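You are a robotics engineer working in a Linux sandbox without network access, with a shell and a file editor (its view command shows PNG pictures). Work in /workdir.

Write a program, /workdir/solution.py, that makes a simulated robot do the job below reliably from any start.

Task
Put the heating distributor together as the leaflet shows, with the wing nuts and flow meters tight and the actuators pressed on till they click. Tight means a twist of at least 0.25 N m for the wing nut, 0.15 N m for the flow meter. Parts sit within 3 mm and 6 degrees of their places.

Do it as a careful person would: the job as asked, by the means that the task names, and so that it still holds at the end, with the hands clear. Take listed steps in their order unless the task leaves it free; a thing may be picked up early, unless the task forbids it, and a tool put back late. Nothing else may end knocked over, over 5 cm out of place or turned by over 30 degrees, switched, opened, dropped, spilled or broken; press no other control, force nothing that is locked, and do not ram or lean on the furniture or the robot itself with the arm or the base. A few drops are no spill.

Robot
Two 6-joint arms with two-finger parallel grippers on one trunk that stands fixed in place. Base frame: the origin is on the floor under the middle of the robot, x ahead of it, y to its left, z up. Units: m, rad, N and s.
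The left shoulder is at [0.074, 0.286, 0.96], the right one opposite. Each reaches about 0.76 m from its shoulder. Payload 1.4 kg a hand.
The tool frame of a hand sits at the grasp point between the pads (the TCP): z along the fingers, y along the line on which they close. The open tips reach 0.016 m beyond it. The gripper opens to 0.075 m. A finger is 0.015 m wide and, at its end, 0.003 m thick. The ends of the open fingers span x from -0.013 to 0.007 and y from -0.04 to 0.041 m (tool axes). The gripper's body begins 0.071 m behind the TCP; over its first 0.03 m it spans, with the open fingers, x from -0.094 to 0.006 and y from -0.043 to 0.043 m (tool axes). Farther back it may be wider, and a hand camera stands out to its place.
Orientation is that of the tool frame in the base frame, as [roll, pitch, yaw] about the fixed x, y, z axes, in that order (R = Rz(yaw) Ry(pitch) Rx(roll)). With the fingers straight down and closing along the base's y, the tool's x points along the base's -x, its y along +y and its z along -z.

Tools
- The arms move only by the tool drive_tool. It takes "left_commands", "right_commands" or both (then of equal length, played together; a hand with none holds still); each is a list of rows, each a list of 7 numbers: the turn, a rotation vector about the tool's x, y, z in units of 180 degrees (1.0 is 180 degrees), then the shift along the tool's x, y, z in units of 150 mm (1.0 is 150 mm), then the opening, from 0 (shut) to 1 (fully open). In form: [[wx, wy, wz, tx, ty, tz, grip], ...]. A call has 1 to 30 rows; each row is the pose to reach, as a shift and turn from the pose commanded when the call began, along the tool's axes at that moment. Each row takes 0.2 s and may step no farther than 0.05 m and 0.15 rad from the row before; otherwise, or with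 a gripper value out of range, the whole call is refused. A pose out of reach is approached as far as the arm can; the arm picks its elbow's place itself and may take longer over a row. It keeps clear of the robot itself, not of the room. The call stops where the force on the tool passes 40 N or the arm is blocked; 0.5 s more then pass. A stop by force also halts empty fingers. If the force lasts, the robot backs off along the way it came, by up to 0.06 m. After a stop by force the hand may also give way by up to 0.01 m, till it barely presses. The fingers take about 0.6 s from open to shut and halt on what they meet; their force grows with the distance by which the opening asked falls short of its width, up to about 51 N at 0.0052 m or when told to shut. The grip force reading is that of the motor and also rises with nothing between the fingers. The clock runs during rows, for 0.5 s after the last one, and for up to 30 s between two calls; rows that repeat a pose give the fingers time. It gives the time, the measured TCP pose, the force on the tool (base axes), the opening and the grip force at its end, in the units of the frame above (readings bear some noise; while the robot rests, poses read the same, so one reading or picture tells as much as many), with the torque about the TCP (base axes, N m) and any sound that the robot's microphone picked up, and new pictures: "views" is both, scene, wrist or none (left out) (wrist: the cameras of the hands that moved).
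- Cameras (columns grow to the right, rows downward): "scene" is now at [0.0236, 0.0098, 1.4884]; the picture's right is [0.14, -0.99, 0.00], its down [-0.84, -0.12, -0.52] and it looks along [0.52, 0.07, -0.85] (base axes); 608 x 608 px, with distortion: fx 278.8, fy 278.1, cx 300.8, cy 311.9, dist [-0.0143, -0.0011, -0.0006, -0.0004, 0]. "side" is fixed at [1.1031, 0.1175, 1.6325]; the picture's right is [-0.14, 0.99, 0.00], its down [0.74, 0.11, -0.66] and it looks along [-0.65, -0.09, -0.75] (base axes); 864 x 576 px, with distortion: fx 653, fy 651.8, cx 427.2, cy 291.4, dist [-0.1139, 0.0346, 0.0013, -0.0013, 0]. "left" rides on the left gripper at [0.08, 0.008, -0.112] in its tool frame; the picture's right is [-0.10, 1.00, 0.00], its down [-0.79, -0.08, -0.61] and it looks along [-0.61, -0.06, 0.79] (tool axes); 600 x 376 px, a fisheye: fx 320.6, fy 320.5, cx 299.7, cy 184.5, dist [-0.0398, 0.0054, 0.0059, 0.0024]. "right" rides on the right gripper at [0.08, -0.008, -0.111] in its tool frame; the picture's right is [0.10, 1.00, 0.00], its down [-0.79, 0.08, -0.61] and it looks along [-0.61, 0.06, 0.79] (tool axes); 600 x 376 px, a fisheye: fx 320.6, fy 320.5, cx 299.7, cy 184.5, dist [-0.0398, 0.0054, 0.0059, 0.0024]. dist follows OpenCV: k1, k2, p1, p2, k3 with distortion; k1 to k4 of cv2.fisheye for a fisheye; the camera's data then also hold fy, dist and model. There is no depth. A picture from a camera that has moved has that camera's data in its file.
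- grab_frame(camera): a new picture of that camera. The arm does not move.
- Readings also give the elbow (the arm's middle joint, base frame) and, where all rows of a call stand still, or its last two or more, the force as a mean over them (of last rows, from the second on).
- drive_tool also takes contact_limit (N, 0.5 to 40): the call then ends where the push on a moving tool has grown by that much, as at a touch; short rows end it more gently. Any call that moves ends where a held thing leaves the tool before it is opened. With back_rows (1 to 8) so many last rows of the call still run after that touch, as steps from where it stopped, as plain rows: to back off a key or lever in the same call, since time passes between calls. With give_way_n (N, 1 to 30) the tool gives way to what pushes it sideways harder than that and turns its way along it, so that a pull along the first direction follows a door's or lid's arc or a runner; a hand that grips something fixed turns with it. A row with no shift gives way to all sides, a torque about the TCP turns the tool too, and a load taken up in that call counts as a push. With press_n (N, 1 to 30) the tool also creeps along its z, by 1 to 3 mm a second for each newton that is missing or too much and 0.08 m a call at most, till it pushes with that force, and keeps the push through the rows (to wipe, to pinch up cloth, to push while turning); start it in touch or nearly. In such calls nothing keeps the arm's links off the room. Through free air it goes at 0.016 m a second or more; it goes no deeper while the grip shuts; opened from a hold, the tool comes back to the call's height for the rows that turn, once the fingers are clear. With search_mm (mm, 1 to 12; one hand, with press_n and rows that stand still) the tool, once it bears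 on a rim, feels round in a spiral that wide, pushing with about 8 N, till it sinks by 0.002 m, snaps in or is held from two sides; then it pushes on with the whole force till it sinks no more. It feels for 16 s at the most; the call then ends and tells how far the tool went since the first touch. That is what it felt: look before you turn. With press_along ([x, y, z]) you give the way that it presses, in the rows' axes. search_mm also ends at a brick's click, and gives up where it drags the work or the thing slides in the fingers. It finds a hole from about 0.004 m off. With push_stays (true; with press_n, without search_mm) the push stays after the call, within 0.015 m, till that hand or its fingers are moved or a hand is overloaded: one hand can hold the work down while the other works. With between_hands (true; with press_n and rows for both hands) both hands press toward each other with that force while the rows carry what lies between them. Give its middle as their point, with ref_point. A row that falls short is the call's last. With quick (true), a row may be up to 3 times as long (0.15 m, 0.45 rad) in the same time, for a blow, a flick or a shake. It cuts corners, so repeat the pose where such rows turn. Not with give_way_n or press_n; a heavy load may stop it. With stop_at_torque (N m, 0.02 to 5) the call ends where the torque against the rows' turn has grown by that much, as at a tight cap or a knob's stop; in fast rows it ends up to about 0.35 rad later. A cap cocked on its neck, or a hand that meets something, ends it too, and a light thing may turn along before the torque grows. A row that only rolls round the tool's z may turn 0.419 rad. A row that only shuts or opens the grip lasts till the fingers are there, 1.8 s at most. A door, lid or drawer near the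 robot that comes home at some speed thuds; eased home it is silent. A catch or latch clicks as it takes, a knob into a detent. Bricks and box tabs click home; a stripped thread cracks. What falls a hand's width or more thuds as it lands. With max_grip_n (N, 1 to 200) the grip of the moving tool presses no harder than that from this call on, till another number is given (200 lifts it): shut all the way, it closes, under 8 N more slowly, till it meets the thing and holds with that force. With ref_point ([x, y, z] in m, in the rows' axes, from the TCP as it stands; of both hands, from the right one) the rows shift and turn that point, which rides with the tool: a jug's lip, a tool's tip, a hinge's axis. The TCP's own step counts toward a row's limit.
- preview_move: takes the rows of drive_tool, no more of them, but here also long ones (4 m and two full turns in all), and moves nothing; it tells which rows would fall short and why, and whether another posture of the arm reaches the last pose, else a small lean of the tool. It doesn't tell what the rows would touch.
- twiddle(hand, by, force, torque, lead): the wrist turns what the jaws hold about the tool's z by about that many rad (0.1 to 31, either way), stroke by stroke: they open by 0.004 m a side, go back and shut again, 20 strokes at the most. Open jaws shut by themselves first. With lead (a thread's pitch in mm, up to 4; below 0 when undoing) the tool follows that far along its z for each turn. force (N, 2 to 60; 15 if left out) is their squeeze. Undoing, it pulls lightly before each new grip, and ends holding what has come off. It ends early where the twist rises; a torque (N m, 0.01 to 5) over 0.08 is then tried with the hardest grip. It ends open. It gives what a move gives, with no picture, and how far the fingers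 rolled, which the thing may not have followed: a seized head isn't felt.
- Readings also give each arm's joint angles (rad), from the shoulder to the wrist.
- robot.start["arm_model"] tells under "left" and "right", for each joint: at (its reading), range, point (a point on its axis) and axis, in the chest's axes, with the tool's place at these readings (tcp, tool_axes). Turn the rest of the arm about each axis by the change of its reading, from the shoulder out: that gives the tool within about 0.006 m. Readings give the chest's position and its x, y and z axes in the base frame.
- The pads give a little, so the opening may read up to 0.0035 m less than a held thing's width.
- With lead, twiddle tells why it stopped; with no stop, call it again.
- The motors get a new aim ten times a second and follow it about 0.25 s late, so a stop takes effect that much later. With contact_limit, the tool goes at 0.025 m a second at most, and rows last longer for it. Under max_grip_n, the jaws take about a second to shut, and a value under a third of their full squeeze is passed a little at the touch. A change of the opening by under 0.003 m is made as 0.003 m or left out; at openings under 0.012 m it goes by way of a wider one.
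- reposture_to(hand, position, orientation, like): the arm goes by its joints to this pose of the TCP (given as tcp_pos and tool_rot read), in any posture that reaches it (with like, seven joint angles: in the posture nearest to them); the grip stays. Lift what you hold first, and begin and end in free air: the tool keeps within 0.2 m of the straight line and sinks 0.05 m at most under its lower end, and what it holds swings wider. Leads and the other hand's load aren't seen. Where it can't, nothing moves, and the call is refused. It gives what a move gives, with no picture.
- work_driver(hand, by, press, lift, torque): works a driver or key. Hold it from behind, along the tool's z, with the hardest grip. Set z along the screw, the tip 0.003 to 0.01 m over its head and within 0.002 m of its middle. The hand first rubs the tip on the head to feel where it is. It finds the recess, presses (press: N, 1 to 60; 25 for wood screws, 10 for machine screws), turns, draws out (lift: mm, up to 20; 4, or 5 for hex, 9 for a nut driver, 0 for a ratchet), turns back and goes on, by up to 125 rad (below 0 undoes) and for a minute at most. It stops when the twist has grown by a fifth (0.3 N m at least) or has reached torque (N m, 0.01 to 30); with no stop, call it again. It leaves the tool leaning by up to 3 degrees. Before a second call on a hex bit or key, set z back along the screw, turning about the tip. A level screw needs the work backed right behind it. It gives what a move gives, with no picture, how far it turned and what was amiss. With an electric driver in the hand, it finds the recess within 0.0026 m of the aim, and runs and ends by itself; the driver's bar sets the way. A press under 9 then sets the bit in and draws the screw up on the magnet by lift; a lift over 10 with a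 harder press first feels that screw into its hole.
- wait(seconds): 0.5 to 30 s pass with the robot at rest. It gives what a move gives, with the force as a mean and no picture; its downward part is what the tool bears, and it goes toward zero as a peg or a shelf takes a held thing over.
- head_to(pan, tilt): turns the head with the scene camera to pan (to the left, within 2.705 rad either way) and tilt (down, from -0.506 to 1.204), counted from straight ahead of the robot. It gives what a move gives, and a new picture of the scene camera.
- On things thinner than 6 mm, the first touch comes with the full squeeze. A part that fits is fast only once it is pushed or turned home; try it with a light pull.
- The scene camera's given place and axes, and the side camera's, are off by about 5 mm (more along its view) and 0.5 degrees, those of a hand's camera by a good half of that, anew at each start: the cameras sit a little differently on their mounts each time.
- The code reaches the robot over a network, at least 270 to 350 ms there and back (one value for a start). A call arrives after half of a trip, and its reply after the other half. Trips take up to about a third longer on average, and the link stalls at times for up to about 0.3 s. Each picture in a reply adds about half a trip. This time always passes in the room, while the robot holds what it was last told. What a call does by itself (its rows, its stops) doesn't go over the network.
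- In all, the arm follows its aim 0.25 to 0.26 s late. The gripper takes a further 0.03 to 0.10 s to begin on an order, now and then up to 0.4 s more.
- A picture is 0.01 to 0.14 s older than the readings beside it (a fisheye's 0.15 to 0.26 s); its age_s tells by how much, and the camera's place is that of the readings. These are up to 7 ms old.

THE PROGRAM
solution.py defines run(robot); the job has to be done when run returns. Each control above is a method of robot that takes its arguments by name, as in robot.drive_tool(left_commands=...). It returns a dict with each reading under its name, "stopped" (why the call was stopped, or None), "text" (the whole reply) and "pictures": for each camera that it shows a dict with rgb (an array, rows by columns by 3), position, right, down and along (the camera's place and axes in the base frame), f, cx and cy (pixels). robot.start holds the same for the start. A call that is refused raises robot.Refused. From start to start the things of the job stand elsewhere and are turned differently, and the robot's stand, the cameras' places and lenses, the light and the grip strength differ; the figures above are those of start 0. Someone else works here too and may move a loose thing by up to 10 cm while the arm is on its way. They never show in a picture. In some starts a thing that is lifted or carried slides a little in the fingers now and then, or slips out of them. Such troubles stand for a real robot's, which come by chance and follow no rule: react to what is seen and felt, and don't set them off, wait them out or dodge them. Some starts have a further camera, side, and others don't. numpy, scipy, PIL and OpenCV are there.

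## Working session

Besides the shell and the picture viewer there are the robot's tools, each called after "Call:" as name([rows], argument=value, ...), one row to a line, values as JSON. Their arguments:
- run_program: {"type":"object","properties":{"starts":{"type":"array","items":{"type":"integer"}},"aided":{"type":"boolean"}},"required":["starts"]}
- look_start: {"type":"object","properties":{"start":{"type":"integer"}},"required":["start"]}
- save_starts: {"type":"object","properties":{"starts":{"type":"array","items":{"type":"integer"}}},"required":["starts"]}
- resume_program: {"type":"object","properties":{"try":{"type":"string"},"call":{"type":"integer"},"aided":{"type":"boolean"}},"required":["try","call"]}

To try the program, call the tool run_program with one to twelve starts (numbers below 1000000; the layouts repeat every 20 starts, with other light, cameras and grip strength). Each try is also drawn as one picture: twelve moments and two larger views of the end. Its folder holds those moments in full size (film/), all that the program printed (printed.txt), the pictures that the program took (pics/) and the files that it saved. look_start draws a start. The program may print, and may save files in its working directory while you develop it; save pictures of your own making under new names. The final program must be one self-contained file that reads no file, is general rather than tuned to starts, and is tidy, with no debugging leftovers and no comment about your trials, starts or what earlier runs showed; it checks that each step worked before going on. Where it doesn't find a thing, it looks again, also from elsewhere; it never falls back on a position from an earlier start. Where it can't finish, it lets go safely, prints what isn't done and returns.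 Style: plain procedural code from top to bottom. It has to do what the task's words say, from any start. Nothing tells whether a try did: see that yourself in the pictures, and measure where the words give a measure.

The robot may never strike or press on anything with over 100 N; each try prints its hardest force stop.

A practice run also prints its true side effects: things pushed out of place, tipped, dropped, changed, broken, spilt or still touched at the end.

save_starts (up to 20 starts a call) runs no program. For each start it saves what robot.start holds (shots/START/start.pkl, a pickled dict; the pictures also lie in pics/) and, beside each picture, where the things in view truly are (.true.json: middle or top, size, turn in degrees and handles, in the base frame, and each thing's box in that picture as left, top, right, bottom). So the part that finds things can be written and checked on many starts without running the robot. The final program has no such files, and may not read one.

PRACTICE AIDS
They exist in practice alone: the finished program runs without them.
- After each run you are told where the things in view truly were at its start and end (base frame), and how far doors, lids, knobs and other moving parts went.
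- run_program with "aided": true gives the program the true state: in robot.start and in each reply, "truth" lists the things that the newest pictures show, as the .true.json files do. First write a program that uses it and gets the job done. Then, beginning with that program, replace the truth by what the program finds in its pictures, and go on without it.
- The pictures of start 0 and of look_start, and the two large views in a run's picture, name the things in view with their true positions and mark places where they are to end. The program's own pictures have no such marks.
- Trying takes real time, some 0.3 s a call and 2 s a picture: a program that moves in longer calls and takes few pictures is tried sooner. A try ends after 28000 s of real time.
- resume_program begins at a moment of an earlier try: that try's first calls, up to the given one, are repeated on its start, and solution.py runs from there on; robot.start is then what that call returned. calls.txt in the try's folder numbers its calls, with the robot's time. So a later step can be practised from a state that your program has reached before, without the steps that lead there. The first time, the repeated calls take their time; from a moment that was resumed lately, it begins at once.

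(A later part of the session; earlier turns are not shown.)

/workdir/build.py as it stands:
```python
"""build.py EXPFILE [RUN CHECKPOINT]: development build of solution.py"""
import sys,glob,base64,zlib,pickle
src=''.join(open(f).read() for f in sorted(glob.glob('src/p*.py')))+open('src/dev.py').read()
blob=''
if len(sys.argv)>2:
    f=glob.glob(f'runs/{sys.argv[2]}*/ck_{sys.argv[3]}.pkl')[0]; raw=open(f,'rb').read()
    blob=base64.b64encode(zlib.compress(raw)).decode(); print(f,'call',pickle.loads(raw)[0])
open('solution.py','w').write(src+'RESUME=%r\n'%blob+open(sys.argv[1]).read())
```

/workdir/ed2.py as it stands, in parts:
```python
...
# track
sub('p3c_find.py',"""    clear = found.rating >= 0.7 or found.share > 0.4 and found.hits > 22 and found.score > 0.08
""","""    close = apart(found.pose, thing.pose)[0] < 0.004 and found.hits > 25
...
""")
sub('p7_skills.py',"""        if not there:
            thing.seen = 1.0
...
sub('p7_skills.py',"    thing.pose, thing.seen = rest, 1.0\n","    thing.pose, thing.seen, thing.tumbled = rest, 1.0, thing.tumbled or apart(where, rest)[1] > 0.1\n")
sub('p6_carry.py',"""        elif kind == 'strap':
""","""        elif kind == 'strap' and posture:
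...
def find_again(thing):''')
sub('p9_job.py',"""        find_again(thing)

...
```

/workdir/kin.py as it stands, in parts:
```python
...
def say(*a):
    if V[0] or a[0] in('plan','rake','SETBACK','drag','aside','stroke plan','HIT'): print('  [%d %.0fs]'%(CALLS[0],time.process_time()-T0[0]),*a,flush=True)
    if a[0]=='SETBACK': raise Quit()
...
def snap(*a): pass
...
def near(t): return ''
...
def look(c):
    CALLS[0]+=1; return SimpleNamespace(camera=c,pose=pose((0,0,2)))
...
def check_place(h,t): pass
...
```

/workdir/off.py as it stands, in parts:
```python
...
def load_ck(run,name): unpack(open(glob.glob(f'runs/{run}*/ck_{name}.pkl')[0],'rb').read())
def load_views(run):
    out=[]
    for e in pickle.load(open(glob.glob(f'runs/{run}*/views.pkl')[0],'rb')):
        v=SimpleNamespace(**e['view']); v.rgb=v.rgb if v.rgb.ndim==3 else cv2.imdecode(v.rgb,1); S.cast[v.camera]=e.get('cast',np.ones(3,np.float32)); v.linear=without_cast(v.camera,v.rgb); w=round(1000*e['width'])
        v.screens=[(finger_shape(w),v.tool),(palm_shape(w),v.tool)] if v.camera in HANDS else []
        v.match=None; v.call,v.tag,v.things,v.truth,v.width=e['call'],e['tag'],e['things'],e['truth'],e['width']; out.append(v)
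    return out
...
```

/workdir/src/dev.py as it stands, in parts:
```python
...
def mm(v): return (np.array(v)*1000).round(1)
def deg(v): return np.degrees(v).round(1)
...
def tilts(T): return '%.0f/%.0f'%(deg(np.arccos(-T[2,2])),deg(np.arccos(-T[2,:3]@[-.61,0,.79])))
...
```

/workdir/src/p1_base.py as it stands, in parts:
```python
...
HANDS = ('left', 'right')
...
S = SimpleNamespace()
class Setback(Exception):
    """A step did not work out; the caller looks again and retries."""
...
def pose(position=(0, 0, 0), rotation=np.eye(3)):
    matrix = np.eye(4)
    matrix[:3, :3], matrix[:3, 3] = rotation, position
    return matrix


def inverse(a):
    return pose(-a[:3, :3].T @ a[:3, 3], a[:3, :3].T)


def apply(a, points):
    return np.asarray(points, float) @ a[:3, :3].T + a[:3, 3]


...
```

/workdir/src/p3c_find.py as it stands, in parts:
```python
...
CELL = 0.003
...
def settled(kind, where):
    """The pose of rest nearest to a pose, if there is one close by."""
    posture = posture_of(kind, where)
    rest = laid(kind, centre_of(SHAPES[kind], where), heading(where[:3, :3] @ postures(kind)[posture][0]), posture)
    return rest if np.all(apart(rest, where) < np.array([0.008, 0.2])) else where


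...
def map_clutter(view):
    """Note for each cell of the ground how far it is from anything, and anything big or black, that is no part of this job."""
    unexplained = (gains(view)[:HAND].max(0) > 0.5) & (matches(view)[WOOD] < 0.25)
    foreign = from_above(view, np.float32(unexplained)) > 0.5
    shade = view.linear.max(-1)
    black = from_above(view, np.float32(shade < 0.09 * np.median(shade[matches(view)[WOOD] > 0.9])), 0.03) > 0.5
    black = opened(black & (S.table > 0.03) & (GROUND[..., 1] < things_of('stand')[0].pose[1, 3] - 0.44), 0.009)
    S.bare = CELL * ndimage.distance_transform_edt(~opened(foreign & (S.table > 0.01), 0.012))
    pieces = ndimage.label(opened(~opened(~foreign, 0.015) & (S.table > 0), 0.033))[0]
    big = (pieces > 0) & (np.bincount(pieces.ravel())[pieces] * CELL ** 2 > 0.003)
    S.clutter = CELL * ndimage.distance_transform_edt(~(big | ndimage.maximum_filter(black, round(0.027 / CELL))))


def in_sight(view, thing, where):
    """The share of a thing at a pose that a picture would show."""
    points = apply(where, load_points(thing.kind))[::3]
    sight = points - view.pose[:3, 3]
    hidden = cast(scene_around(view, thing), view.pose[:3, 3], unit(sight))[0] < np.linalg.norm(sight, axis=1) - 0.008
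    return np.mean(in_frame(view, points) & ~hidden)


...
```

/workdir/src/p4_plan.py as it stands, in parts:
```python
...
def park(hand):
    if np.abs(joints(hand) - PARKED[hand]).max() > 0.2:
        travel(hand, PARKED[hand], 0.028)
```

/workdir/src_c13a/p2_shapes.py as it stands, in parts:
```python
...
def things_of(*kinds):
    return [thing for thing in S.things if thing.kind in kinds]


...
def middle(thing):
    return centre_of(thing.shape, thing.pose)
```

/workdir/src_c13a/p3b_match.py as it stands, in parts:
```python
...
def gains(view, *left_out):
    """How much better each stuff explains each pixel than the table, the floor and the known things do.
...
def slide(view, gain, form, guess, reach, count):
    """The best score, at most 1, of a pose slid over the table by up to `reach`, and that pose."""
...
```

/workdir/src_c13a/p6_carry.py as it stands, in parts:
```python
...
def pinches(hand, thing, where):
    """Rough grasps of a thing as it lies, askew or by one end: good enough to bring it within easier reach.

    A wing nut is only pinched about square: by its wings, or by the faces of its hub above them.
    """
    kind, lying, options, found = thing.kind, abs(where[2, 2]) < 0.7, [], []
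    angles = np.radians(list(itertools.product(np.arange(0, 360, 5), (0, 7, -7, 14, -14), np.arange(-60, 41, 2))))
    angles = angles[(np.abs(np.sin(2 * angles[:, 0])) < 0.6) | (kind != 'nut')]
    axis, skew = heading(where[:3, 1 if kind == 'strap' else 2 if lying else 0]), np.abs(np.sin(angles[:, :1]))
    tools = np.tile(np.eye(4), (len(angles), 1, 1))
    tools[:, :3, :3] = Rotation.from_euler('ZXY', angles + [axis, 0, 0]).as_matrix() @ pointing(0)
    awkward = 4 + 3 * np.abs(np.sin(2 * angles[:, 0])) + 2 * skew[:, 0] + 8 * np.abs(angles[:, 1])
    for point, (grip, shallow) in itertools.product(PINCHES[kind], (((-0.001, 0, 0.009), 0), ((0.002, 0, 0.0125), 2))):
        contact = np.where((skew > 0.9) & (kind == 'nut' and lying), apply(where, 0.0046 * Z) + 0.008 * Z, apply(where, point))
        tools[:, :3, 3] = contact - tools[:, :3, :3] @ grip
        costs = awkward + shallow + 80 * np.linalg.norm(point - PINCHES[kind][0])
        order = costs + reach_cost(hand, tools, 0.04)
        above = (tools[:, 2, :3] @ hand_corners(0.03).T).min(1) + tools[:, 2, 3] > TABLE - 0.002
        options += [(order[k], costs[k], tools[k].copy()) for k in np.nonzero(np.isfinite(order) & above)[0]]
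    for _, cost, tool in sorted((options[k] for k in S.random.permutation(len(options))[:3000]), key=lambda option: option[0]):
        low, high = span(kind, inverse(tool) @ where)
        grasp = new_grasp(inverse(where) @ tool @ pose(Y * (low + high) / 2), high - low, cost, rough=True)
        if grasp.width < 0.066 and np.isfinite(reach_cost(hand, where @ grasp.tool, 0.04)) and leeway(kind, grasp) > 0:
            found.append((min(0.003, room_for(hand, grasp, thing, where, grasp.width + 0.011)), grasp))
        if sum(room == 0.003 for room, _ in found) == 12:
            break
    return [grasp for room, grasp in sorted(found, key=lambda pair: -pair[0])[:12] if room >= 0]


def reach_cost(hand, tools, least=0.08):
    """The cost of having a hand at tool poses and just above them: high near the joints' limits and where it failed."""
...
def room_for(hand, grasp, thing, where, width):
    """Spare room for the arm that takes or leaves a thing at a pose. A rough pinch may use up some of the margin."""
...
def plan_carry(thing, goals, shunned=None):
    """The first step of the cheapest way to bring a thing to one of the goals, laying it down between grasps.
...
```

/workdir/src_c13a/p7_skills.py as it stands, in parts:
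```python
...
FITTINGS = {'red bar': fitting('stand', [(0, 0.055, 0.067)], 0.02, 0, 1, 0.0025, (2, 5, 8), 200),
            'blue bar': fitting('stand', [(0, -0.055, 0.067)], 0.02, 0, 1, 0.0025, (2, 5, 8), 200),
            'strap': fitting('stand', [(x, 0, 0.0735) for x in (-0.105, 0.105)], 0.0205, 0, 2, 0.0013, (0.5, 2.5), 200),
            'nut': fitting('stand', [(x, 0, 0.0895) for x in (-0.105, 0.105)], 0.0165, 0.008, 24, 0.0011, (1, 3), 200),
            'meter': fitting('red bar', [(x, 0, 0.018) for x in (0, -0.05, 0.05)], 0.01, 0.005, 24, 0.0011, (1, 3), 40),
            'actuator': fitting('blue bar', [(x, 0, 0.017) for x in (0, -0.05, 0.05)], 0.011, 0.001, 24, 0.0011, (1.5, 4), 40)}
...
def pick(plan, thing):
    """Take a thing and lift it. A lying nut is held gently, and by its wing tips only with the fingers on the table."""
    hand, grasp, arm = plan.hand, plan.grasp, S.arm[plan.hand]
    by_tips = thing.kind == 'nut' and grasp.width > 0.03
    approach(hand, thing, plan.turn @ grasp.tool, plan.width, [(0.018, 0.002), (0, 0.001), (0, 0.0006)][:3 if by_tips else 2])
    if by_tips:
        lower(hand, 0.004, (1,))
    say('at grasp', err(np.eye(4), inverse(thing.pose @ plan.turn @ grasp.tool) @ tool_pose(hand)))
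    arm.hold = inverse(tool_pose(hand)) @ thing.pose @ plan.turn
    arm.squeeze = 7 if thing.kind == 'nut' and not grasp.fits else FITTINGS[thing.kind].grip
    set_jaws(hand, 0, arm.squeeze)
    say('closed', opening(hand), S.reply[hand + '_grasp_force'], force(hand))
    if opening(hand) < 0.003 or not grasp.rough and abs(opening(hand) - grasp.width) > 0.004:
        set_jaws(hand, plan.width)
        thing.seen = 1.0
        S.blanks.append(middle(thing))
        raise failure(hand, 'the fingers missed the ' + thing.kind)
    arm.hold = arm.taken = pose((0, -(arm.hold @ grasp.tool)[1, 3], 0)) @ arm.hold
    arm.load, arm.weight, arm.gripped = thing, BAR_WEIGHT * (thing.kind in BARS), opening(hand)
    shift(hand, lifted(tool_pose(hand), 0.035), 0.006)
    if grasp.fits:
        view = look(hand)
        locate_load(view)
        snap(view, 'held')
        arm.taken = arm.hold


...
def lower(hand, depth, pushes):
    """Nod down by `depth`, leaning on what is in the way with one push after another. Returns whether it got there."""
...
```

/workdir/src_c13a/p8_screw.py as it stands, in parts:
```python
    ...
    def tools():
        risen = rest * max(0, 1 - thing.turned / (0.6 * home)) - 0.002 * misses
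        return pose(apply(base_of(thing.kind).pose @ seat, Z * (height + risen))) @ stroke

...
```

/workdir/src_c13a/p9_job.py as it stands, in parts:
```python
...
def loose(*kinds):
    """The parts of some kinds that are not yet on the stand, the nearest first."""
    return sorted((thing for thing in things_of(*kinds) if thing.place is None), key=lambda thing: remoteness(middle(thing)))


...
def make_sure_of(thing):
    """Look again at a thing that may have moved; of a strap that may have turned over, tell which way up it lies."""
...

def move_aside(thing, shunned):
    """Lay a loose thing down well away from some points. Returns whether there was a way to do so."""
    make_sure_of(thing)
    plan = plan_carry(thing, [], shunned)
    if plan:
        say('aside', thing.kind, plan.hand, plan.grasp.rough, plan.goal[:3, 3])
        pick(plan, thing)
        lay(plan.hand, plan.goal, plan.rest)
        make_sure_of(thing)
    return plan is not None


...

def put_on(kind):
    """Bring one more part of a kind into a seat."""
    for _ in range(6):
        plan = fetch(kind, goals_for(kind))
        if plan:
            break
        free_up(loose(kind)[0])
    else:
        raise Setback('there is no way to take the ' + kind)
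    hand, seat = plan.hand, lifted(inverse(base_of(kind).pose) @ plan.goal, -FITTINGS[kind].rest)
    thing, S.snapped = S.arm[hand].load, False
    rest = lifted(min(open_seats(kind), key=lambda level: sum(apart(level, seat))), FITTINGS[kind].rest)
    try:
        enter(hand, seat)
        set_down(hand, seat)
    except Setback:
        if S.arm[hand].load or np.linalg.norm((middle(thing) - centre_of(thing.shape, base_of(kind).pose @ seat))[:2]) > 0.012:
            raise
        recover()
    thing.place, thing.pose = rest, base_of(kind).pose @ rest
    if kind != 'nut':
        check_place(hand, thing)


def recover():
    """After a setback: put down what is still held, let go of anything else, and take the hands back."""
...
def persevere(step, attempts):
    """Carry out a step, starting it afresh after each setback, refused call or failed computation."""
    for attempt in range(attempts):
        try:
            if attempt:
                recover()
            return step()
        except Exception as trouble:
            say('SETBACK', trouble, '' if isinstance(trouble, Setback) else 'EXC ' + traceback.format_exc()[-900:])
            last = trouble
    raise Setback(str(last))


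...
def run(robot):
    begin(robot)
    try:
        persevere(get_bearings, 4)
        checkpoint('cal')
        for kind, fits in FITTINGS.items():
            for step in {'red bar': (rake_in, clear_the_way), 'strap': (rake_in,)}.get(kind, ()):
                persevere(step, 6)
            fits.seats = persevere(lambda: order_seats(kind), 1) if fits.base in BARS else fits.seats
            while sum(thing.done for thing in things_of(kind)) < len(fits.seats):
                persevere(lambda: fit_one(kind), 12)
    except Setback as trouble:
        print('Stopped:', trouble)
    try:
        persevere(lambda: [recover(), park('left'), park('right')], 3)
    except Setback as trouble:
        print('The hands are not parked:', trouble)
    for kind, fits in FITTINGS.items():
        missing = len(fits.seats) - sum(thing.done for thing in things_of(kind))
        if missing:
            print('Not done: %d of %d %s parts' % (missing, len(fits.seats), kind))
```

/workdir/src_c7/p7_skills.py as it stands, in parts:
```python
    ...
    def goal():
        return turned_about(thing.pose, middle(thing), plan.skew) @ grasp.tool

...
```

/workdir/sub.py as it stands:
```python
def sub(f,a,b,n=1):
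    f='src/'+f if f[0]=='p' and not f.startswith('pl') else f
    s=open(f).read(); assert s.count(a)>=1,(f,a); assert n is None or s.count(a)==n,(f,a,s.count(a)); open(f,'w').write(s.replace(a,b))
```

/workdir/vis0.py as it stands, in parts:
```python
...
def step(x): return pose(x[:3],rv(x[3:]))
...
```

View /workdir/v/a.png

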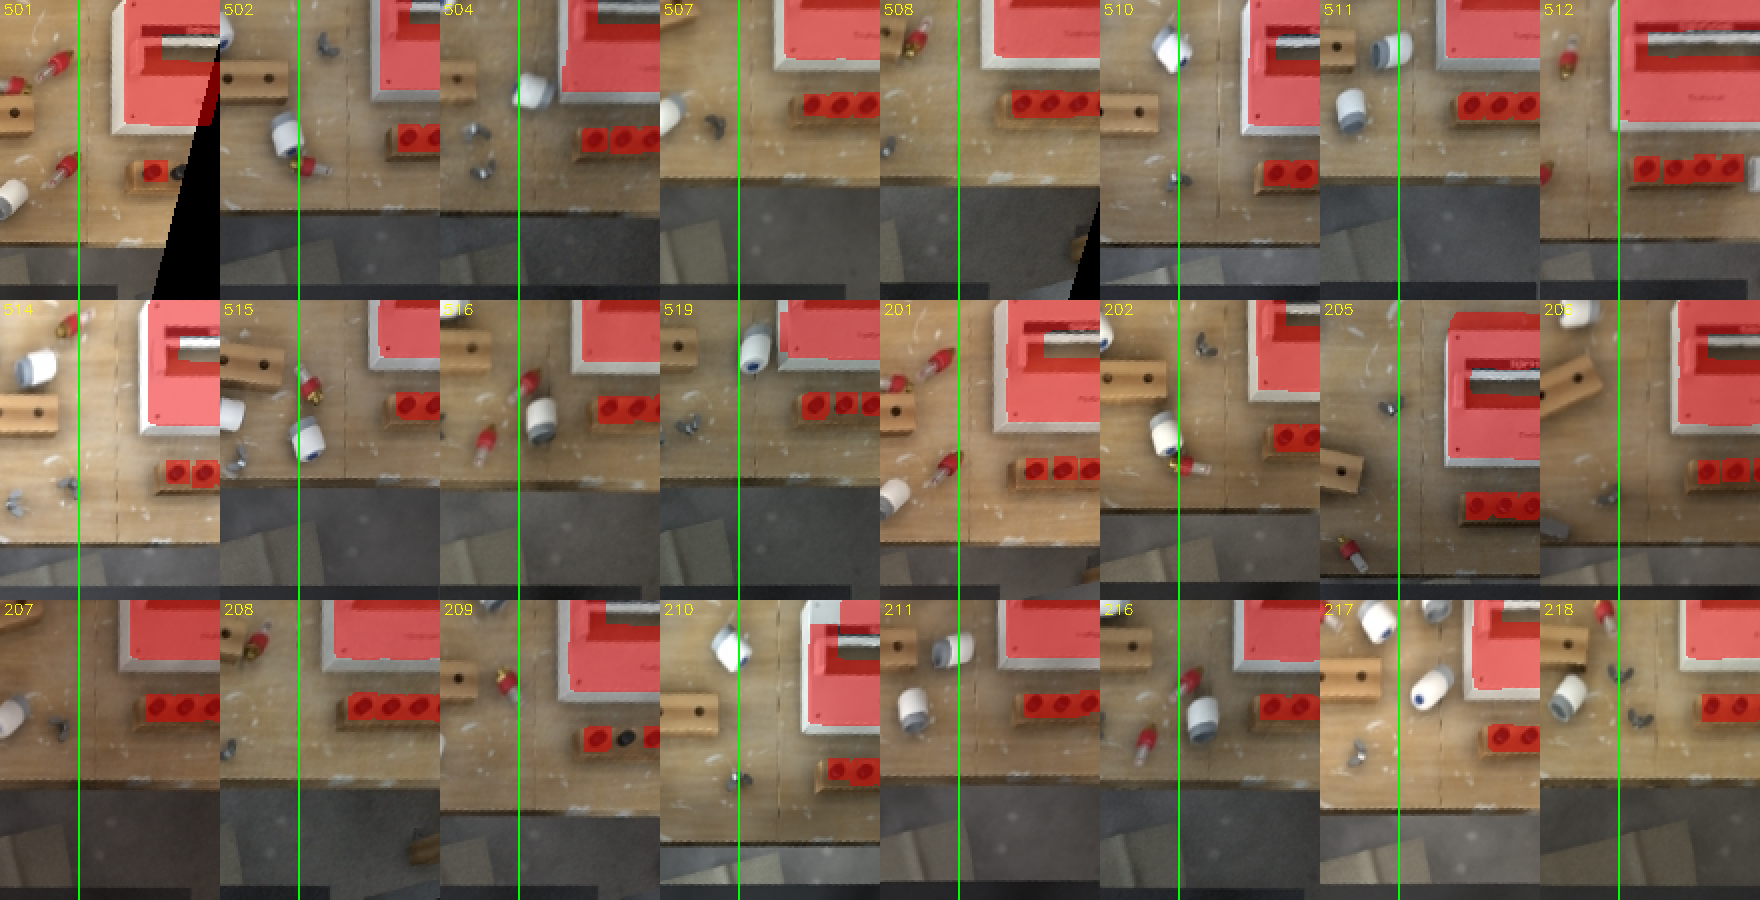

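```bash
cd /workdir && cat > ed4.py <<'E'
exec(open('sub.py').read())
sub('p3c_find.py','round(0.027 / CELL)','round(0.033 / CELL)')
sub('p6_carry.py','''    angles = np.radians(list(itertools.product(np.arange(0, 360, 5), (0, 7, -7, 14, -14), np.arange(-60, 41, 2))))
    angles = angles[(np.abs(np.sin(2 * angles[:, 0])) < 0.6) | (kind != 'nut')]
''','''    leans = np.arange(-48, 49, 4) if kind == 'meter' and lying else (0, 7, -7, 14, -14)
    angles = np.radians(list(itertools.product(np.arange(0, 360, 5), leans, np.arange(-60, 41, 2))))
    angles = angles[(np.abs(np.sin(2 * angles[:, 0])) < 0.6) | (kind != 'nut')]
    angles = angles[(np.abs(np.sin(angles[:, 0])) < 0.45) | (np.abs(angles[:, 1]) < 0.25)]
''')
sub('p6_carry.py','''    awkward = 4 + 3 * np.abs(np.sin(2 * angles[:, 0])) + 2 * skew[:, 0] + 8 * np.abs(angles[:, 1])
''','''    awkward = 4 + 4 * np.abs(np.sin(2 * angles[:, 0])) + 2 * skew[:, 0] + np.minimum(8 * np.abs(angles[:, 1]), 2)
''')
sub('p6_carry.py','''        tools[:, :3, 3] = contact - tools[:, :3, :3] @ grip
''','''        tools[:, :3, 3] = contact - tools[:, :3, :3] @ grip + 0.0045 * tools[:, 2, 1:2] * tools[:, :3, 1]
''')
sub('p6_carry.py','''tool @ pose(Y * (low + high) / 2), high - low''','''tool @ pose(Y * ((low + high) / 2 + 0.0045 * tool[2, 1])), high - low''')
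sub('p6_carry.py','''    A wing nut is only pinched about square: by its wings, or by the faces of its hub above them.
''','''    A wing nut is only pinched about square: by its wings, or by the faces of its hub above them. A hand that leans
    sideways keeps toward its upper finger, to leave the lower one room above the table.
''')
sub('p7_skills.py','''    """Take a thing and lift it. A lying nut is held gently, and by its wing tips only with the fingers on the table."""''',
'''    """Take a thing and lift it. A lying nut is held gently; a shallow grasp is closed with the fingers on the table."""''')
sub('p7_skills.py','''    if by_tips:
        lower(hand, 0.004, (1,))''','''    if by_tips or grasp.rough and thing.kind == 'meter':
        lower(hand, 0.004, (1,))''')
sub('p9_job.py','''    for attempt in range(attempts):
        try:
            if attempt:
                recover()
            return step()
        except Exception as trouble:
''','''    for _ in range(attempts):
        try:
            if S.trouble:
                recover()
            S.trouble = None
            return step()
        except Exception as trouble:
''')
sub('p9_job.py','''            last = trouble
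    raise Setback(str(last))''','''            S.trouble = str(trouble) or 'a step failed'
    raise Setback(S.trouble)''')
sub('p9_job.py','''                persevere(step, 6)
''','''                with contextlib.suppress(Setback):
                    persevere(step, 6)
''')
E
python3 ed4.py; sed -n 1,25p src/p1_base.py; grep -n "def begin" -A22 src/p*.py | cut -c1-200; cat src/dev.py | cut -c1-220; cat exp_u.py exp.py
```

```text
"""Assemble the heating distributor: bars, straps, wing nuts, flow meters, actuators.

Lengths are in metres unless a name or docstring says mm. A pose is a 4x4 matrix in the base frame.
"""
import functools
import itertools
from types import SimpleNamespace

import cv2
import numpy as np
from scipy import ndimage
from scipy.optimize import least_squares
from scipy.spatial import ConvexHull
from scipy.spatial.transform import Rotation

TABLE = 0.74
HANDS = ('left', 'right')
Y, Z = np.eye(3)[1:]
S = SimpleNamespace()


class Setback(Exception):
    """A step did not work out; the caller looks again and retries."""


src/p1_base.py:192:def begin(robot):
src/p1_base.py-193-    S.robot, S.reply, S.things, S.arm, S.cast, S.balance = robot, robot.start, [], {}, {}, {}
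src/p1_base.py-194-    S.random, S.head, S.blanks, S.snapped = np.random.default_rng(0), np.eye(4), [], False
src/p1_base.py-195-    for hand in HANDS:
src/p1_base.py-196-        S.arm[hand] = SimpleNamespace(offset=np.zeros(6), base=np.eye(4), mount=np.eye(4), side=np.zeros(6),
src/p1_base.py-197-                                      lag=FRICTION.copy(), aim=None, width=0.075, load=None, hold=None, taken=None,
src/p1_base.py-198-                                      weight=0.0, squeeze=200, gripped=0.0, view=None, target=None, failures=[])
src/p1_base.py-199-        command(hand, readings(hand))
src/p1_base.py-200-
src/p1_base.py-201-
src/p1_base.py-202-def jacobian(hand, q, point):
src/p1_base.py-203-    _, points, axes = chain(hand, q)
src/p1_base.py-204-    return np.hstack([np.cross(axes, point - points), axes]).T
src/p1_base.py-205-
src/p1_base.py-206-
src/p1_base.py-207-def readings(hand):
src/p1_base.py-208-    """The motors' angles, refined by the steadier reading of the tool's pose."""
src/p1_base.py-209-    q = SIGN[hand] * (np.array(S.reply[hand + '_joint angles'])[[0, 1, 3, 4, 5, 6]] - [0, 0, 0, 0, np.pi / 2, 0])
src/p1_base.py-210-    tool, weight = as_read(hand, q), np.repeat([8.0, 1.5], 3)
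src/p1_base.py-211-    turn = Rotation.from_euler('xyz', S.reply[hand + '_tool_rot']) * Rotation.from_matrix(tool[:3, :3].T)
src/p1_base.py-212-    miss = weight * np.r_[S.reply[hand + '_tcp_pos'] - tool[:3, 3], turn.as_rotvec()]
src/p1_base.py-213-    effect = weight[:, None] * jacobian(hand, q, forward(hand, q)[:3, 3])
src/p1_base.py-214-    return q + np.linalg.solve(effect.T @ effect + 0.2 * np.eye(6), effect.T @ miss)
# ======================================================== development aids
import pickle, base64, zlib, time, sys, traceback
np.set_printoptions(precision=4,suppress=True,linewidth=170)
LOGF=None
def say(*a):
    global LOGF
    if LOGF is None: LOGF=open('log.txt','w')
    print('[%d t%.0f]'%(CALLS[0],S.reply['time']),*a,file=LOGF); LOGF.flush()
CALLS=[0]; VIEWS=[]
class Spy:
    def __init__(s,r): s.r=r; s.start=r.start; s.Refused=r.Refused
    def __getattr__(s,n):
        def f(**k):
            out=getattr(s.r,n)(**k); CALLS[0]+=1
            if n=='grab_frame':
                S.reply['truth']=out.get('truth')

            if out.get('stopped') or 'out of reach' in out.get('text','') or n in('twiddle',) or 'search_mm' in k or any(w in out.get('text','') for w in('sound','click','crack','thud','heard','microphone')):
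                say('   >>',n,{a:b for a,b in k.items() if 'commands' not in a},out.get('stopped'),'|',' / '.join(l for l in out['text'].split('\n') if not l.startswith(('left','right','chest','head','time','truth','stop
            return out
        return f
def mm(v): return (np.array(v)*1000).round(1)
def deg(v): return np.degrees(v).round(1)
def err(a,b):
    return '%s mm %s deg'%(mm(b[:3,3]-a[:3,3]),deg(Rotation.from_matrix(b[:3,:3]@a[:3,:3].T).as_rotvec()))
def force(h): return S.reply.get(h+'_mean force',S.reply[h+'_ft_force']),S.reply[h+'_wrist_torque']
def draw(view,scene,scale=1.0,others=None):
    im=cv2.resize(view.rgb[:,:,::-1],None,fx=scale,fy=scale,interpolation=cv2.INTER_CUBIC)
    for k,(m,T) in enumerate(scene):
        e=outline(view,m,T,view.screens+[s for j,s in enumerate(scene) if j!=k])[0]
        for u,v in pixels(view,apply(T,e[:,:3])).reshape(-1,2):
            cv2.circle(im,(int(((u+.5)*scale-.5)*16),int(((v+.5)*scale-.5)*16)),9,(0,255,0),-1,cv2.LINE_AA,4)
    return im
def snap(view,tag):
    VIEWS.append(dict(call=CALLS[0],tag=tag,view={k:v for k,v in vars(view).items() if k not in('linear','screens','match')},width=opening(view.camera) if view.camera in HANDS else 0,
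        cast=S.cast.get(view.camera),things=[(t.kind,t.pose.copy()) for t in S.things if t.kind in SHAPES],truth=S.reply.get('truth')))
def checkpoint(name):
    keep={k:v for k,v in vars(S).items() if k not in('robot','reply','things','arm')}
    keep['things']=[{k:v for k,v in vars(t).items() if k not in('shape','evicted')} for t in S.things]
    keep['arm']={h:SimpleNamespace(**{**vars(a),'view':None,'load':None if a.load is None else S.things.index(a.load)}) for h,a in S.arm.items()}
    for k in('table','clutter','bare'): keep[k]=keep[k].clip(-.1,.1).astype(np.float16)
    pickle.dump((CALLS[0],keep),open('ck_%s.pkl'%name,'wb')); say('checkpoint',name)
def unpack(raw):
    CALLS[0],keep=pickle.loads(raw); S.balance={}; S.cast={c:np.ones(3,np.float32) for c in('left','right','scene')}; vars(S).update(keep); S.things=[]
    for k in('table','clutter','bare'):
        if k in keep: setattr(S,k,keep[k].astype(float))
    for t in keep['things']:
        t=t if isinstance(t,dict) else vars(t)
        if t['kind'] in SHAPES: vars(add_thing(t['kind'],t['pose'])).update({k:v for k,v in t.items() if k!='shape'})
    for k,v in dict(blanks=[],snapped=False,bare=keep.get('bare',keep['clutter']).astype(float)).items(): vars(S).setdefault(k,v)
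    for a in S.arm.values():
        for k,v in dict(adrift=True,failures=[],target=None,taken=a.hold,view=None,squeeze=200,gripped=0).items(): vars(a).setdefault(k,v)
        a.base=getattr(a,'base',pose(getattr(a,'shift',np.zeros(3)))); a.load=None if a.load is None else S.things[a.load]
def restore(robot,blob):
    unpack(zlib.decompress(base64.b64decode(blob))); S.robot=robot; S.reply=robot.start
NAMES={'distributor stand':'stand','red flow bar':'red bar','blue return bar':'blue bar','clamp strap':'strap','wing nut':'nut','flow meter':'meter','valve actuator':'actuator','meter holder':'holder','bar rest':'rest'}
def truth(kind=None):
    T=S.reply.get('truth') or []
    return [(t['name'],t['centre'],t['yaw'],t['tilt']) for t in T if kind is None or NAMES.get(t['name'])==kind]
job=run
def run(robot):
    robot=Spy(robot)
    try:
        if RESUME: restore(robot,RESUME)
        main(robot)
    except Exception:
        say(traceback.format_exc()); print(traceback.format_exc()[-600:])
    finally:
        for v in VIEWS: v['view']['rgb']=cv2.imencode('.png',v['view']['rgb'])[1]; v['view']['lens']={k:x for k,x in v['view']['lens'].items() if k!='rgb'}
        pickle.dump(VIEWS,open('views.pkl','wb'))
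def near(thing):
    t=min(truth(thing.kind),key=lambda t:np.linalg.norm(np.array(t[1])-middle(thing)),default=None)
    return t and t[1:]
def tilts(T): return '%.0f/%.0f'%(deg(np.arccos(-T[2,2])),deg(np.arccos(-T[2,:3]@[-.61,0,.79])))
def where_truly(h,seat,thing=None):
    if not AIDED[0]: return ''
    thing=thing or S.arm[h].load
    if seat is None: return ''
    S.robot.grab_frame(camera=h); t=near(thing); b=truth(FITTINGS[thing.kind].base)
    if not t or not b or seat is None: return t
    R=spin(2,np.radians(b[0][2])); c=R.T@(np.array(t[0])-b[0][1])+([0,0,.053] if thing.kind in BARS+('strap','nut') else [-.017,0,-.003])
    return 'true',mm(c-seat[:3,3]),t[1:]
AIDED=[0]
def main(robot):
    job(robot)
def main(robot):
    global begin,get_bearings,clear_the_way,checkpoint
    AIDED[0]=1
    if RESUME:
        begin=lambda r:None; get_bearings=lambda:None
        if any(t.place is not None for t in S.things): clear_the_way=lambda:None
    job(robot)
```

```bash
cd /workdir && sed -n 55,81p src/p3b_match.py; sed -n 60,96p src/p5_calib.py
```

```text
def slide(view, gain, form, guess, reach, count):
    """The best score, at most 1, of a pose slid over the table by up to `reach`, and that pose."""
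    points, stuff, weight = template(view, form, guess)
    sight = unit(points.mean(0) - view.pose[:3, 3])
    ahead, sag = unit(sight * [1, 1, 0]), 0.15 * (view.camera in HANDS) * np.hypot(*sight[:2])
    ways = reach * np.array([np.cross(Z, ahead), (sag * Z - sight[2] * ahead) / np.hypot(sight[2], np.sqrt(0.15 * sag))])
    anchors = pixels(view, points + (np.array(list(itertools.product((-1, 0, 1), repeat=2))) @ ways)[:, None])
    steps = np.linspace(-1, 1, count)
    blend = np.column_stack([steps * (steps - 1) / 2, 1 - steps ** 2, steps * (steps + 1) / 2])
    column, row = np.moveaxis(np.rint(np.tensordot(np.kron(blend, blend), anchors, 1)).astype(int), -1, 0)
    row, column = row.clip(0, gain.shape[1] - 1), column.clip(0, gain.shape[2] - 1)
    scores = gain[stuff, row, column] @ weight / np.maximum(0.5, gain[HAND, row, column] @ weight.clip(0) / 0.6) ** 0.7
    return scores.max(), pose(steps[list(divmod(scores.argmax(), count))] @ ways) @ guess


def search(view, gain, form, guesses, reach, turn):
    """The best (score, pose) near guesses that lie `turn` apart in heading."""
    stride = 0.3 * np.sort(form.high - form.low)[1]
    found = [slide(view, gain, form, guess, reach, 2 * int(reach / stride + 0.99) + 1) for guess in guesses]
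    for keep, part in ((4, 1 / 3), (1, 1 / 9)):
        found = [slide(view, gain, form, turned_about(where, centre_of(form, where), k * part * turn), 4 * part * stride, 9)
                 for _, where in sorted(found, key=lambda pair: -pair[0])[:keep] for k in (-1, 0, 1)]
    return max(found, key=lambda pair: pair[0])


                continue
            travel(hand, q, 0.028)
            view = look(hand)
            found = sight_stand(view, stand, len(views) < 3)
            snap(view, 'cal')
            if found.share > 0.4 and found.hits > 60:
                spread = 4 * found.spread + np.diag(np.square([0.0012] * 3 + [0.005] * 3))
                sightings.append((view, inverse(view.pose) @ found.pose, np.linalg.cholesky(np.linalg.inv(spread)).T))
                views.append(view)
                refit_arms(sightings)
        if len(views) < 3:
            raise Setback('the %s camera could not make out the stand' % hand)
        for view in views:
            view.pose = view.mount
        fingers = [(view, view.screens[0][0], np.eye(4), [(view.screens[1][0], np.eye(4))]) for view in views]
        S.arm[hand].mount = inverse(fit(fingers, np.eye(4), [0.002] * 3 + [0.004] * 3, (10, 8, 5, 3, 2, 2)).pose)
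        refit_arms(sightings)


def look_at(target, roll, distance):
    """A picture of a place from the nearer hand, or None if it cannot get there."""
    hand = nearer_hand(target)
    for farther, tilt in itertools.product((0, 0.06, 0.14), (0, 0.2, 0.4, 0.6, 0.8)):
        q = viewpoint(hand, target, distance + farther, roll, tilt)
        if q is not None and arm_gap(hand, q, 0.075) > 0.025:
            travel(hand, q, 0.028, 0.075)
            return look(hand)
    return None


def inspect(thing):
    """Look at a loose thing from close by, from several sides if need be. Returns whether it is there."""
    found = False
    for roll in (0, 1.5, -1.5):
        expected = middle(thing)
        view = look_at(expected, roll, 0.28 if thing.kind in BARS else 0.22)
        if view:
```

```bash
cd /workdir && grep -n "adrift" src/p*.py | cut -c1-160; cat > ed4.py <<'E'
exec(open('sub.py').read())
sub('p1_base.py','import functools','import contextlib\nimport functools')
sub('p1_base.py',"S.random, S.head, S.blanks, S.snapped = np.random.default_rng(0), np.eye(4), [], False","S.random, S.head, S.blanks, S.snapped, S.trouble = np.random.default_rng(0), np.eye(4), [], False, None")
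sub('src/dev.py',"dict(blanks=[],snapped=False,","dict(blanks=[],snapped=False,trouble=None,")
E
python3 ed4.py; cat > t_stock.py <<'E'
exec(open("off.py").read())
import collections
R=collections.defaultdict(lambda:([],[]))
rng=np.random.default_rng(0)
for run in ['053_start%d'%k for k in (501,502,504,507,508,510,511,512,514,515,516,519)]+['046_start%d'%k for k in (201,202,205,206,207,208,209,210,211,216,217,218)]:
    load_ck(run,'cal'); v=[x for x in load_views(run) if x.tag=='head'][0]
    v.pose=S.head@v.pose
    for t in loose(*FITTINGS):
        g=gains(v,t); sh=in_sight(v,t,t.pose)
        s=slide(v,g,t.shape,t.pose,0.006,5)[0]
        a=rng.uniform(0,6.3); o=pose(.04*np.array([np.cos(a),np.sin(a),0]))@t.pose
        R[t.kind][0].append((round(s,2),run[-3:],round(sh,1))); R[t.kind][1].append(round(slide(v,g,t.shape,o,0.006,5)[0],2))
for k,(a,b) in R.items(): print(k,[(float(x),y,float(z)) for x,y,z in sorted(a)[:7]],'median',np.median([x[0] for x in a]),'| moved',np.percentile(b,[50,75,90,100]))
E
OMP_NUM_THREADS=1 python3 t_stock.py 2>&1 | tail -8 | cut -c1-260
```

```text
src/p1_base.py:232:    S.arm[hand].aim, S.arm[hand].adrift, tool = aim, False, as_read(hand, aim)
src/p1_base.py:259:            S.arm[HANDS[hand == 'left']].adrift = True
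src/p4_plan.py:146:    if arm.adrift:
nut [(-0.19, '515', 1.0), (0.22, '507', 1.0), (0.22, '516', 0.4), (0.22, '516', 1.0), (0.25, '207', 1.0), (0.26, '507', 1.0), (0.3, '202', 0.6)] median 0.5 | moved [-0.19  -0.14  -0.067  0.23 ]
actuator [(0.37, '510', 0.9), (0.44, '210', 1.0), (0.47, '205', 1.0), (0.51, '205', 1.0), (0.56, '209', 1.0), (0.59, '512', 1.0), (0.6, '504', 1.0)] median 0.7 | moved [-0.06  0.    0.03  0.13]
strap [(0.64, '504', 1.0), (0.64, '514', 1.0), (0.65, '512', 1.0), (0.67, '514', 1.0), (0.68, '206', 1.0), (0.68, '211', 0.9), (0.68, '516', 1.0)] median 0.74 | moved [-0.17    0.1925  0.429   0.51  ]
meter [(0.44, '211', 1.0), (0.44, '217', 1.0), (0.46, '218', 1.0), (0.47, '507', 1.0), (0.52, '208', 1.0), (0.52, '504', 1.0), (0.52, '519', 1.0)] median 0.585 | moved [-0.13 -0.05 -0.03  0.05]
blue bar [(0.34, '211', 1.0), (0.37, '217', 1.0), (0.37, '504', 1.0), (0.38, '218', 1.0), (0.39, '205', 1.0), (0.4, '512', 1.0), (0.41, '519', 1.0)] median 0.44 | moved [-0.015  0.105  0.16   0.31 ]
red bar [(0.33, '504', 1.0), (0.35, '508', 1.0), (0.4, '208', 1.0), (0.4, '209', 1.0), (0.43, '507', 1.0), (0.43, '512', 1.0), (0.43, '516', 1.0)] median 0.45999999999999996 | moved [0.02  0.115 0.2   0.28 ]
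```

```bash
cd /workdir && cat > ed4.py <<'E'
exec(open('sub.py').read())
sub('p9_job.py','''def move_aside(thing, shunned):''','''def take_stock():
    """See from the head whether the loose parts still lie where they did, and look closely at those that may not."""
    for hand in HANDS:
        park(hand)
    view = look('scene')
    snap(view, 'stock')
    for thing in loose(*FITTINGS):
        if in_sight(view, thing, thing.pose) > 0.6 and slide(view, gains(view, thing), thing.shape, thing.pose, 0.006, 5)[0] < 0.15:
            say('stock: gone', thing.kind, middle(thing), near(thing))
            thing.seen = 1.0
    for thing in loose(*FITTINGS):
        if thing.seen == 1:
            make_sure_of(thing)


def move_aside(thing, shunned):''')
sub('p9_job.py','''        put_on(kind)
    thing = next(''','''        take_stock()
        put_on(kind)
    thing = next(''')
sub('p9_job.py',"'red bar': (rake_in, clear_the_way)","'red bar': (take_stock, rake_in, clear_the_way)")
E
python3 ed4.py; cat kin.py | cut -c1-200 | head -70; cat kin.sh; cat > t_lean2.py <<'E'
exec(open("off.py").read())
import time
load_ck('053_start519','cal')
m=min(things_of('meter'),key=lambda t:np.linalg.norm(middle(t)[:2]-[.725,.049])); where=settled('meter',m.pose)
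t=time.time()
for h in HANDS:
  for g in pinches(h,m,where):
    T=where@g.tool
    print(h,'cost %.1f'%g.cost,'w',mm(g.width),'lean',deg(np.arcsin(T[2,1])),'skew',deg(np.arcsin(g.tool[2,1])),tilts(T),'tcp in thing',mm(g.tool[:3,3]),'room',mm(room_for(h,g,m,where,g.width+.011)),'reach %.1f'%reach_cost(h,T,.04), 'axis pt in tool',mm(apply(inverse(g.tool),apply(g.tool,.009*Z)[2]*Z)))
print(time.time()-t)
p=plan_carry(m,[],np.array([middle(things_of('stand')[0])]))
print(p and (p.hand,p.cost,p.width,p.grasp.cost,deg(np.arcsin((where@p.grasp.tool)[2,1])),mm(p.grasp.tool[:3,3]),p.goal[:3,3]),time.time()-t)
E
OMP_NUM_THREADS=1 python3 t_lean2.py 2>&1 | tail -30 | cut -c1-220
```

```text
"""kinematic harness: kin.py LAYOUTS"""
exec(open("off.py").read())
import json
def tr(s):
    th={}
    for f in sorted(glob.glob(f'shots/{s}/pics/*.true.json')):
        for t in json.load(open(f))['things']: th[(t['name'],tuple(t['centre']))]=t
    return list(th.values())
Q={}; W={}; V=[0]
def say(*a):
    if V[0] or a[0] in('plan','rake','SETBACK','drag','aside','stroke plan','HIT'): print('  [%d %.0fs]'%(CALLS[0],time.process_time()-T0[0]),*a,flush=True)
    if a[0]=='SETBACK': raise Quit()
T0=[0]
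def snap(*a): pass
def checkpoint(*a): pass
def joints(h): return Q[h].copy()
def opening(h): return W[h]
def command(h,a): S.arm[h].adrift=False
def drive(h,aims,**k): CALLS[0]+=1; S.snapped=True
def near(t): return ''
def force(h): return '',''
real_look=look
def look(c):
    CALLS[0]+=1; return SimpleNamespace(camera=c,pose=pose((0,0,2)))
def track(v,t): return True
def locate(v,t): t.seen=.2; return True
def observe(*a): pass
def in_sight(*a): return 1
def locate_stand(v,k): put_in_place(FITTINGS)
def locate_load(v): a=S.arm[v.camera]; a.load.pose=tool_pose(v.camera)@a.hold
def check_place(h,t): pass
def side_play(h): return 0
def tell_posture(t): t.tumbled=False; return True
def set_jaws(h,width,force=200):
    CALLS[0]+=1; S.arm[h].width=width; T=inverse(tool_pose(h)); w=width
    if width<W[h]+1e-6 and W[h]>0:
        if S.arm[h].load: w=W[h]
        else:
            if PICK[0]: w=max(w,PICK[1])
            for t in things_of(*THREADS):
                if t.place is not None and not t.done: w=max(w,.02 if t.kind=='nut' else .026)
    W[h]=w
PICK=[None,0]; real_pick=pick
def pick(plan,t):
    PICK[:]=t,plan.grasp.width; real_pick(plan,t); PICK[0]=None
def follow(h,path,width=None,free=True,push=0.,pushing=False):
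    CALLS[0]+=1+len(path)//30
    if width is not None and abs(width-S.arm[h].width)>.001: set_jaws(h,width); CALLS[0]-=1
    m=min(slack(h,q) for q in path)
    if m<.0: say('HIT','limit',round(m,3),[f.name for f in traceback.extract_stack()[-5:-1]])
    Q[h]=np.array(path[-1]); S.snapped|=np.max(push)>20
    tight=any(t.kind in THREADS and not t.done and t.turned>THREADS[t.kind][3] for t in S.things)
    S.reply[h+'_wrist_torque']=[0,0,.08+.6*tight]
    return True
def world(s):
    st=pickle.load(open(f'shots/{s}/start.pkl','rb'))
    robot=SimpleNamespace(start=st,Refused=KeyError,grab_frame=lambda camera:st)
    begin(robot); CALLS[0]=0; T0[0]=time.process_time()
    for h in HANDS: Q[h]=PARKED[h].copy(); W[h]=.075
    map_table(real_look('scene')); S.clutter=np.ones_like(S.table); S.bare=S.clutter
    T=tr(s)
    for t in T:
        k=NAMES.get(t['name']); c=np.array(t['centre']); yaw=np.radians(t['yaw']); R=spin(2,yaw); flat=pose([c[0],c[1],TABLE],R)
        if k in('stand','strap','holder','rest'): add_thing(k,flat)
        elif t['name']=='distributor leaflet': add_thing('leaflet',flat@pose((0,-.095,0)))
    if not things_of('rest'):
        t=[t for t in T if t['name']=='red flow bar'][0]; R=spin(2,np.radians(t['yaw'])); add_thing('rest',levelled(pose(t['centre']+R@[.017,.044,0],R)))
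    for t in T:
        k=NAMES.get(t['name']); c=np.array(t['centre']); yaw=np.radians(t['yaw'])
        if k in BARS: add_thing(k,laid(k,c,yaw,0 if t['tilt']<45 else SIDE[0]))
#!/bin/bash
export OMP_NUM_THREADS=1; cd /workdir
timeout 560 python3 kin.py 0 2 4 6 8 10 12 14 16 18 > t1.txt 2>&1 &
timeout 560 python3 kin.py 1 3 5 7 9 11 13 15 17 19 > t2.txt 2>&1; wait
cat t1.txt t2.txt | grep -v -E -e 'plan [a-z ]* [123]  ' -e 'stroke plan' -e 'WHY.*goal' -e 'plan.* rough' | cut -c1-${1:-150} | sed 's/^ *1 //' | head -${2:-70}
left cost 13.2 w 26.4 lean 44.0 skew 14.2 44/54 tcp in thing [-4.6 13.4  6.9] room 3.4 reach 1.1 axis pt in tool [-0.6 -5.8 13.1]
left cost 10.8 w 25.0 lean 44.0 skew 3.6 44/56 tcp in thing [-5.6 12.2  7.1] room 2.8 reach 1.0 axis pt in tool [ 0.1 -4.4 12.7]
left cost 12.4 w 26.0 lean 44.0 skew 10.7 44/54 tcp in thing [-4.9 13.   7.2] room 2.7 reach 1.0 axis pt in tool [-0.5 -5.4 12.9]
left cost 10.1 w 16.4 lean 44.0 skew -3.6 50/71 tcp in thing [-6.  11.3 42.8] room 1.9 reach 1.1 axis pt in tool [ 1.7 -3.7 12.6]
left cost 12.4 w 26.0 lean 44.0 skew 10.7 44/53 tcp in thing [-4.9 13.   7.6] room 1.9 reach 0.9 axis pt in tool [-0.6 -5.4 12.8]
left cost 10.1 w 16.4 lean 44.0 skew -3.6 49/70 tcp in thing [-6.1 11.4 43.3] room 1.8 reach 1.1 axis pt in tool [ 1.6 -3.7 12.6]
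left cost 11.0 w 17.8 lean 44.0 skew -7.2 50/71 tcp in thing [-6.2 11.3 43.4] room 1.3 reach 0.9 axis pt in tool [ 1.7 -3.8 12.6]
left cost 11.0 w 17.8 lean 44.0 skew 7.2 45/62 tcp in thing [-6.9 10.7 44.1] room 1.3 reach 1.1 axis pt in tool [ 1.  -2.2 12.8]
left cost 10.1 w 15.1 lean 44.0 skew 3.6 46/65 tcp in thing [-6.3 11.2 43.9] room 1.2 reach 1.2 axis pt in tool [ 1.1 -3.1 12.8]
left cost 11.0 w 14.2 lean 44.0 skew -3.6 51/73 tcp in thing [-6.5 10.7 53.5] room 0.9 reach 1.1 axis pt in tool [ 1.8 -3.  12.6]
left cost 10.1 w 15.7 lean 48.0 skew 3.3 50/67 tcp in thing [-7.3 10.5 43.8] room 0.9 reach 0.7 axis pt in tool [ 1.2 -2.8 12.8]
left cost 12.7 w 14.9 lean 40.0 skew -11.4 48/73 tcp in thing [-6.7 10.6 54.1] room 0.9 reach 1.1 axis pt in tool [ 1.8 -2.5 12.6]
3.6828606128692627
('left', np.float64(26.235891903018935), np.float64(0.036025446938027506), np.float64(10.788904196163038), np.float64(44.0), array([-5.6, 12.2,  7.1]), array([0.46  , 0.092 , 0.7531])) 8.30654263496399
```

```bash
cd /workdir && python3 - <<'E'
s=open('kin.py').read()
s=s.replace("def check_place(h,t): pass","def check_place(h,t): pass\ndef slide(*a): return 1,None\ndef gains(*a): pass")
open('kin.py','w').write(s)
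E
./kin.sh 150 50
```

```text
layout 0 {}
  [1 2s] aside strap left False [0.37 0.22 0.74]
  end 864 calls 35 s
layout 2 {}
  [1 2s] aside actuator left False [ 0.3738 -0.1     0.7601]
  [20 3s] aside nut right True [ 0.5747 -0.0692  0.7483]
  end 896 calls 39 s
layout 4 {}
  [1 3s] aside meter right True [ 0.61   -0.228   0.7531]
  [17 5s] aside meter right True [ 0.564  -0.1277  0.7531]
  end 841 calls 36 s
layout 6 {'holder': 0}
  [1 3s] aside meter left True [0.368  0.02   0.7531]
  end 843 calls 37 s
layout 8 {}
  [32 3s] rake actuator [-89.8   6.6  -0. ] [-1.5  0.1 -3.4] mm [ 0.   0.4 -0. ] deg
  [46 5s] aside strap left False [0.43 0.18 0.74]
  [63 6s] aside actuator right False [ 0.52   -0.4863  0.7601]
  [80 8s] aside meter right True [ 0.522  -0.34    0.7531]
  end 889 calls 35 s
layout 10 {}
  [1 1s] aside meter left False [ 0.324  -0.1677  0.7531]
  [20 3s] aside actuator left True [ 0.5427 -0.0731  0.7601]
  end 853 calls 39 s
layout 12 {}
  [1 1s] aside nut left False [0.34   0.2894 0.7483]
  [18 1s] aside actuator left False [0.3137 0.38   0.7601]
  end 854 calls 43 s
layout 14 {'holder': 0}
  [1 1s] aside meter left False [ 0.398  -0.1     0.7531]
  end 868 calls 37 s
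layout 16 {}
  [15 1s] rake nut [-82.3 -36.5  -0. ] [-1.8 -0.  -3.3] mm [-0.   0.5  0. ] deg
  [27 2s] aside meter left False [0.428  0.18   0.7531]
  end 887 calls 30 s
layout 18 {'holder': 0}
  end 839 calls 30 s
layout 1 {'holder': 0}
  end 810 calls 39 s
layout 3 {'holder': 0}
  [1 3s] aside meter right True [ 0.55   -0.052   0.7531]
  end 855 calls 35 s
layout 5 {}
  [1 1s] aside meter left False [0.28   0.388  0.7531]
  [17 3s] aside meter left True [0.248  0.06   0.7531]
  [33 4s] aside nut left False [0.4547 0.0108 0.7483]
  [51 5s] aside strap left False [0.28 0.54 0.74]
  end 927 calls 47 s
layout 7 {}
  [14 2s] rake nut [-75.6 -48.8  -0. ] [-1.7  0.  -3.3] mm [0.  0.5 0. ] deg
```

```bash
cd /workdir && grep -v -E -e 'plan [a-z ]* [123]  ' -e 'stroke plan' -e 'WHY.*goal' -e 'plan.* rough' t2.txt | sed -n '/layout 7/,$p' | cut -c1-150 | head -50
```

```text
layout 7 {}
  [14 2s] rake nut [-75.6 -48.8  -0. ] [-1.7  0.  -3.3] mm [0.  0.5 0. ] deg
  [28 3s] aside strap left False [0.43 0.26 0.74]
  [46 8s] aside meter right True [ 0.428  -0.02    0.7531]
  [63 9s] aside actuator right True [ 0.5537 -0.34    0.7601]
  end 940 calls 35 s
layout 9 {}
  [1 1s] aside meter right False [ 0.4    -0.372   0.7531]
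  [17 2s] aside actuator right True [ 0.5931 -0.1573  0.7601]
  [32 6s] aside meter left True [0.386  0.0877 0.7531]
  end 854 calls 38 s
layout 11 {'holder': 0}
  end 807 calls 33 s
layout 13 {'holder': 0}
  end 809 calls 37 s
layout 15 {}
  [1 2s] aside meter right False [ 0.578  -0.26    0.7531]
  end 899 calls 34 s
layout 17 {'holder': 0}
  end 862 calls 38 s
layout 19 {}
  [15 2s] rake actuator [-89.8   6.2  -0. ] [-1.6 -0.2 -3.4] mm [-0.1  0.5 -0. ] deg
  [29 5s] aside meter right True [0.398  0.14   0.7531]
  [47 8s] aside meter left True [0.446  0.1923 0.7531]
  end 875 calls 37 s
```

```bash
cd /workdir && cp -r src src_c14a && python3 final.py final_c14a.py | tail -5; python3 build.py exp.py && python3 -c "import ast;ast.parse(open('solution.py').read())"
```

```text
undefined set()
unused set()
unused in fitting {'seats', 'rest', 'turns', 'base', 'entry', 'grip', 'pushes', 'play'}
2448 lines; longest 143 over 140: 2
```

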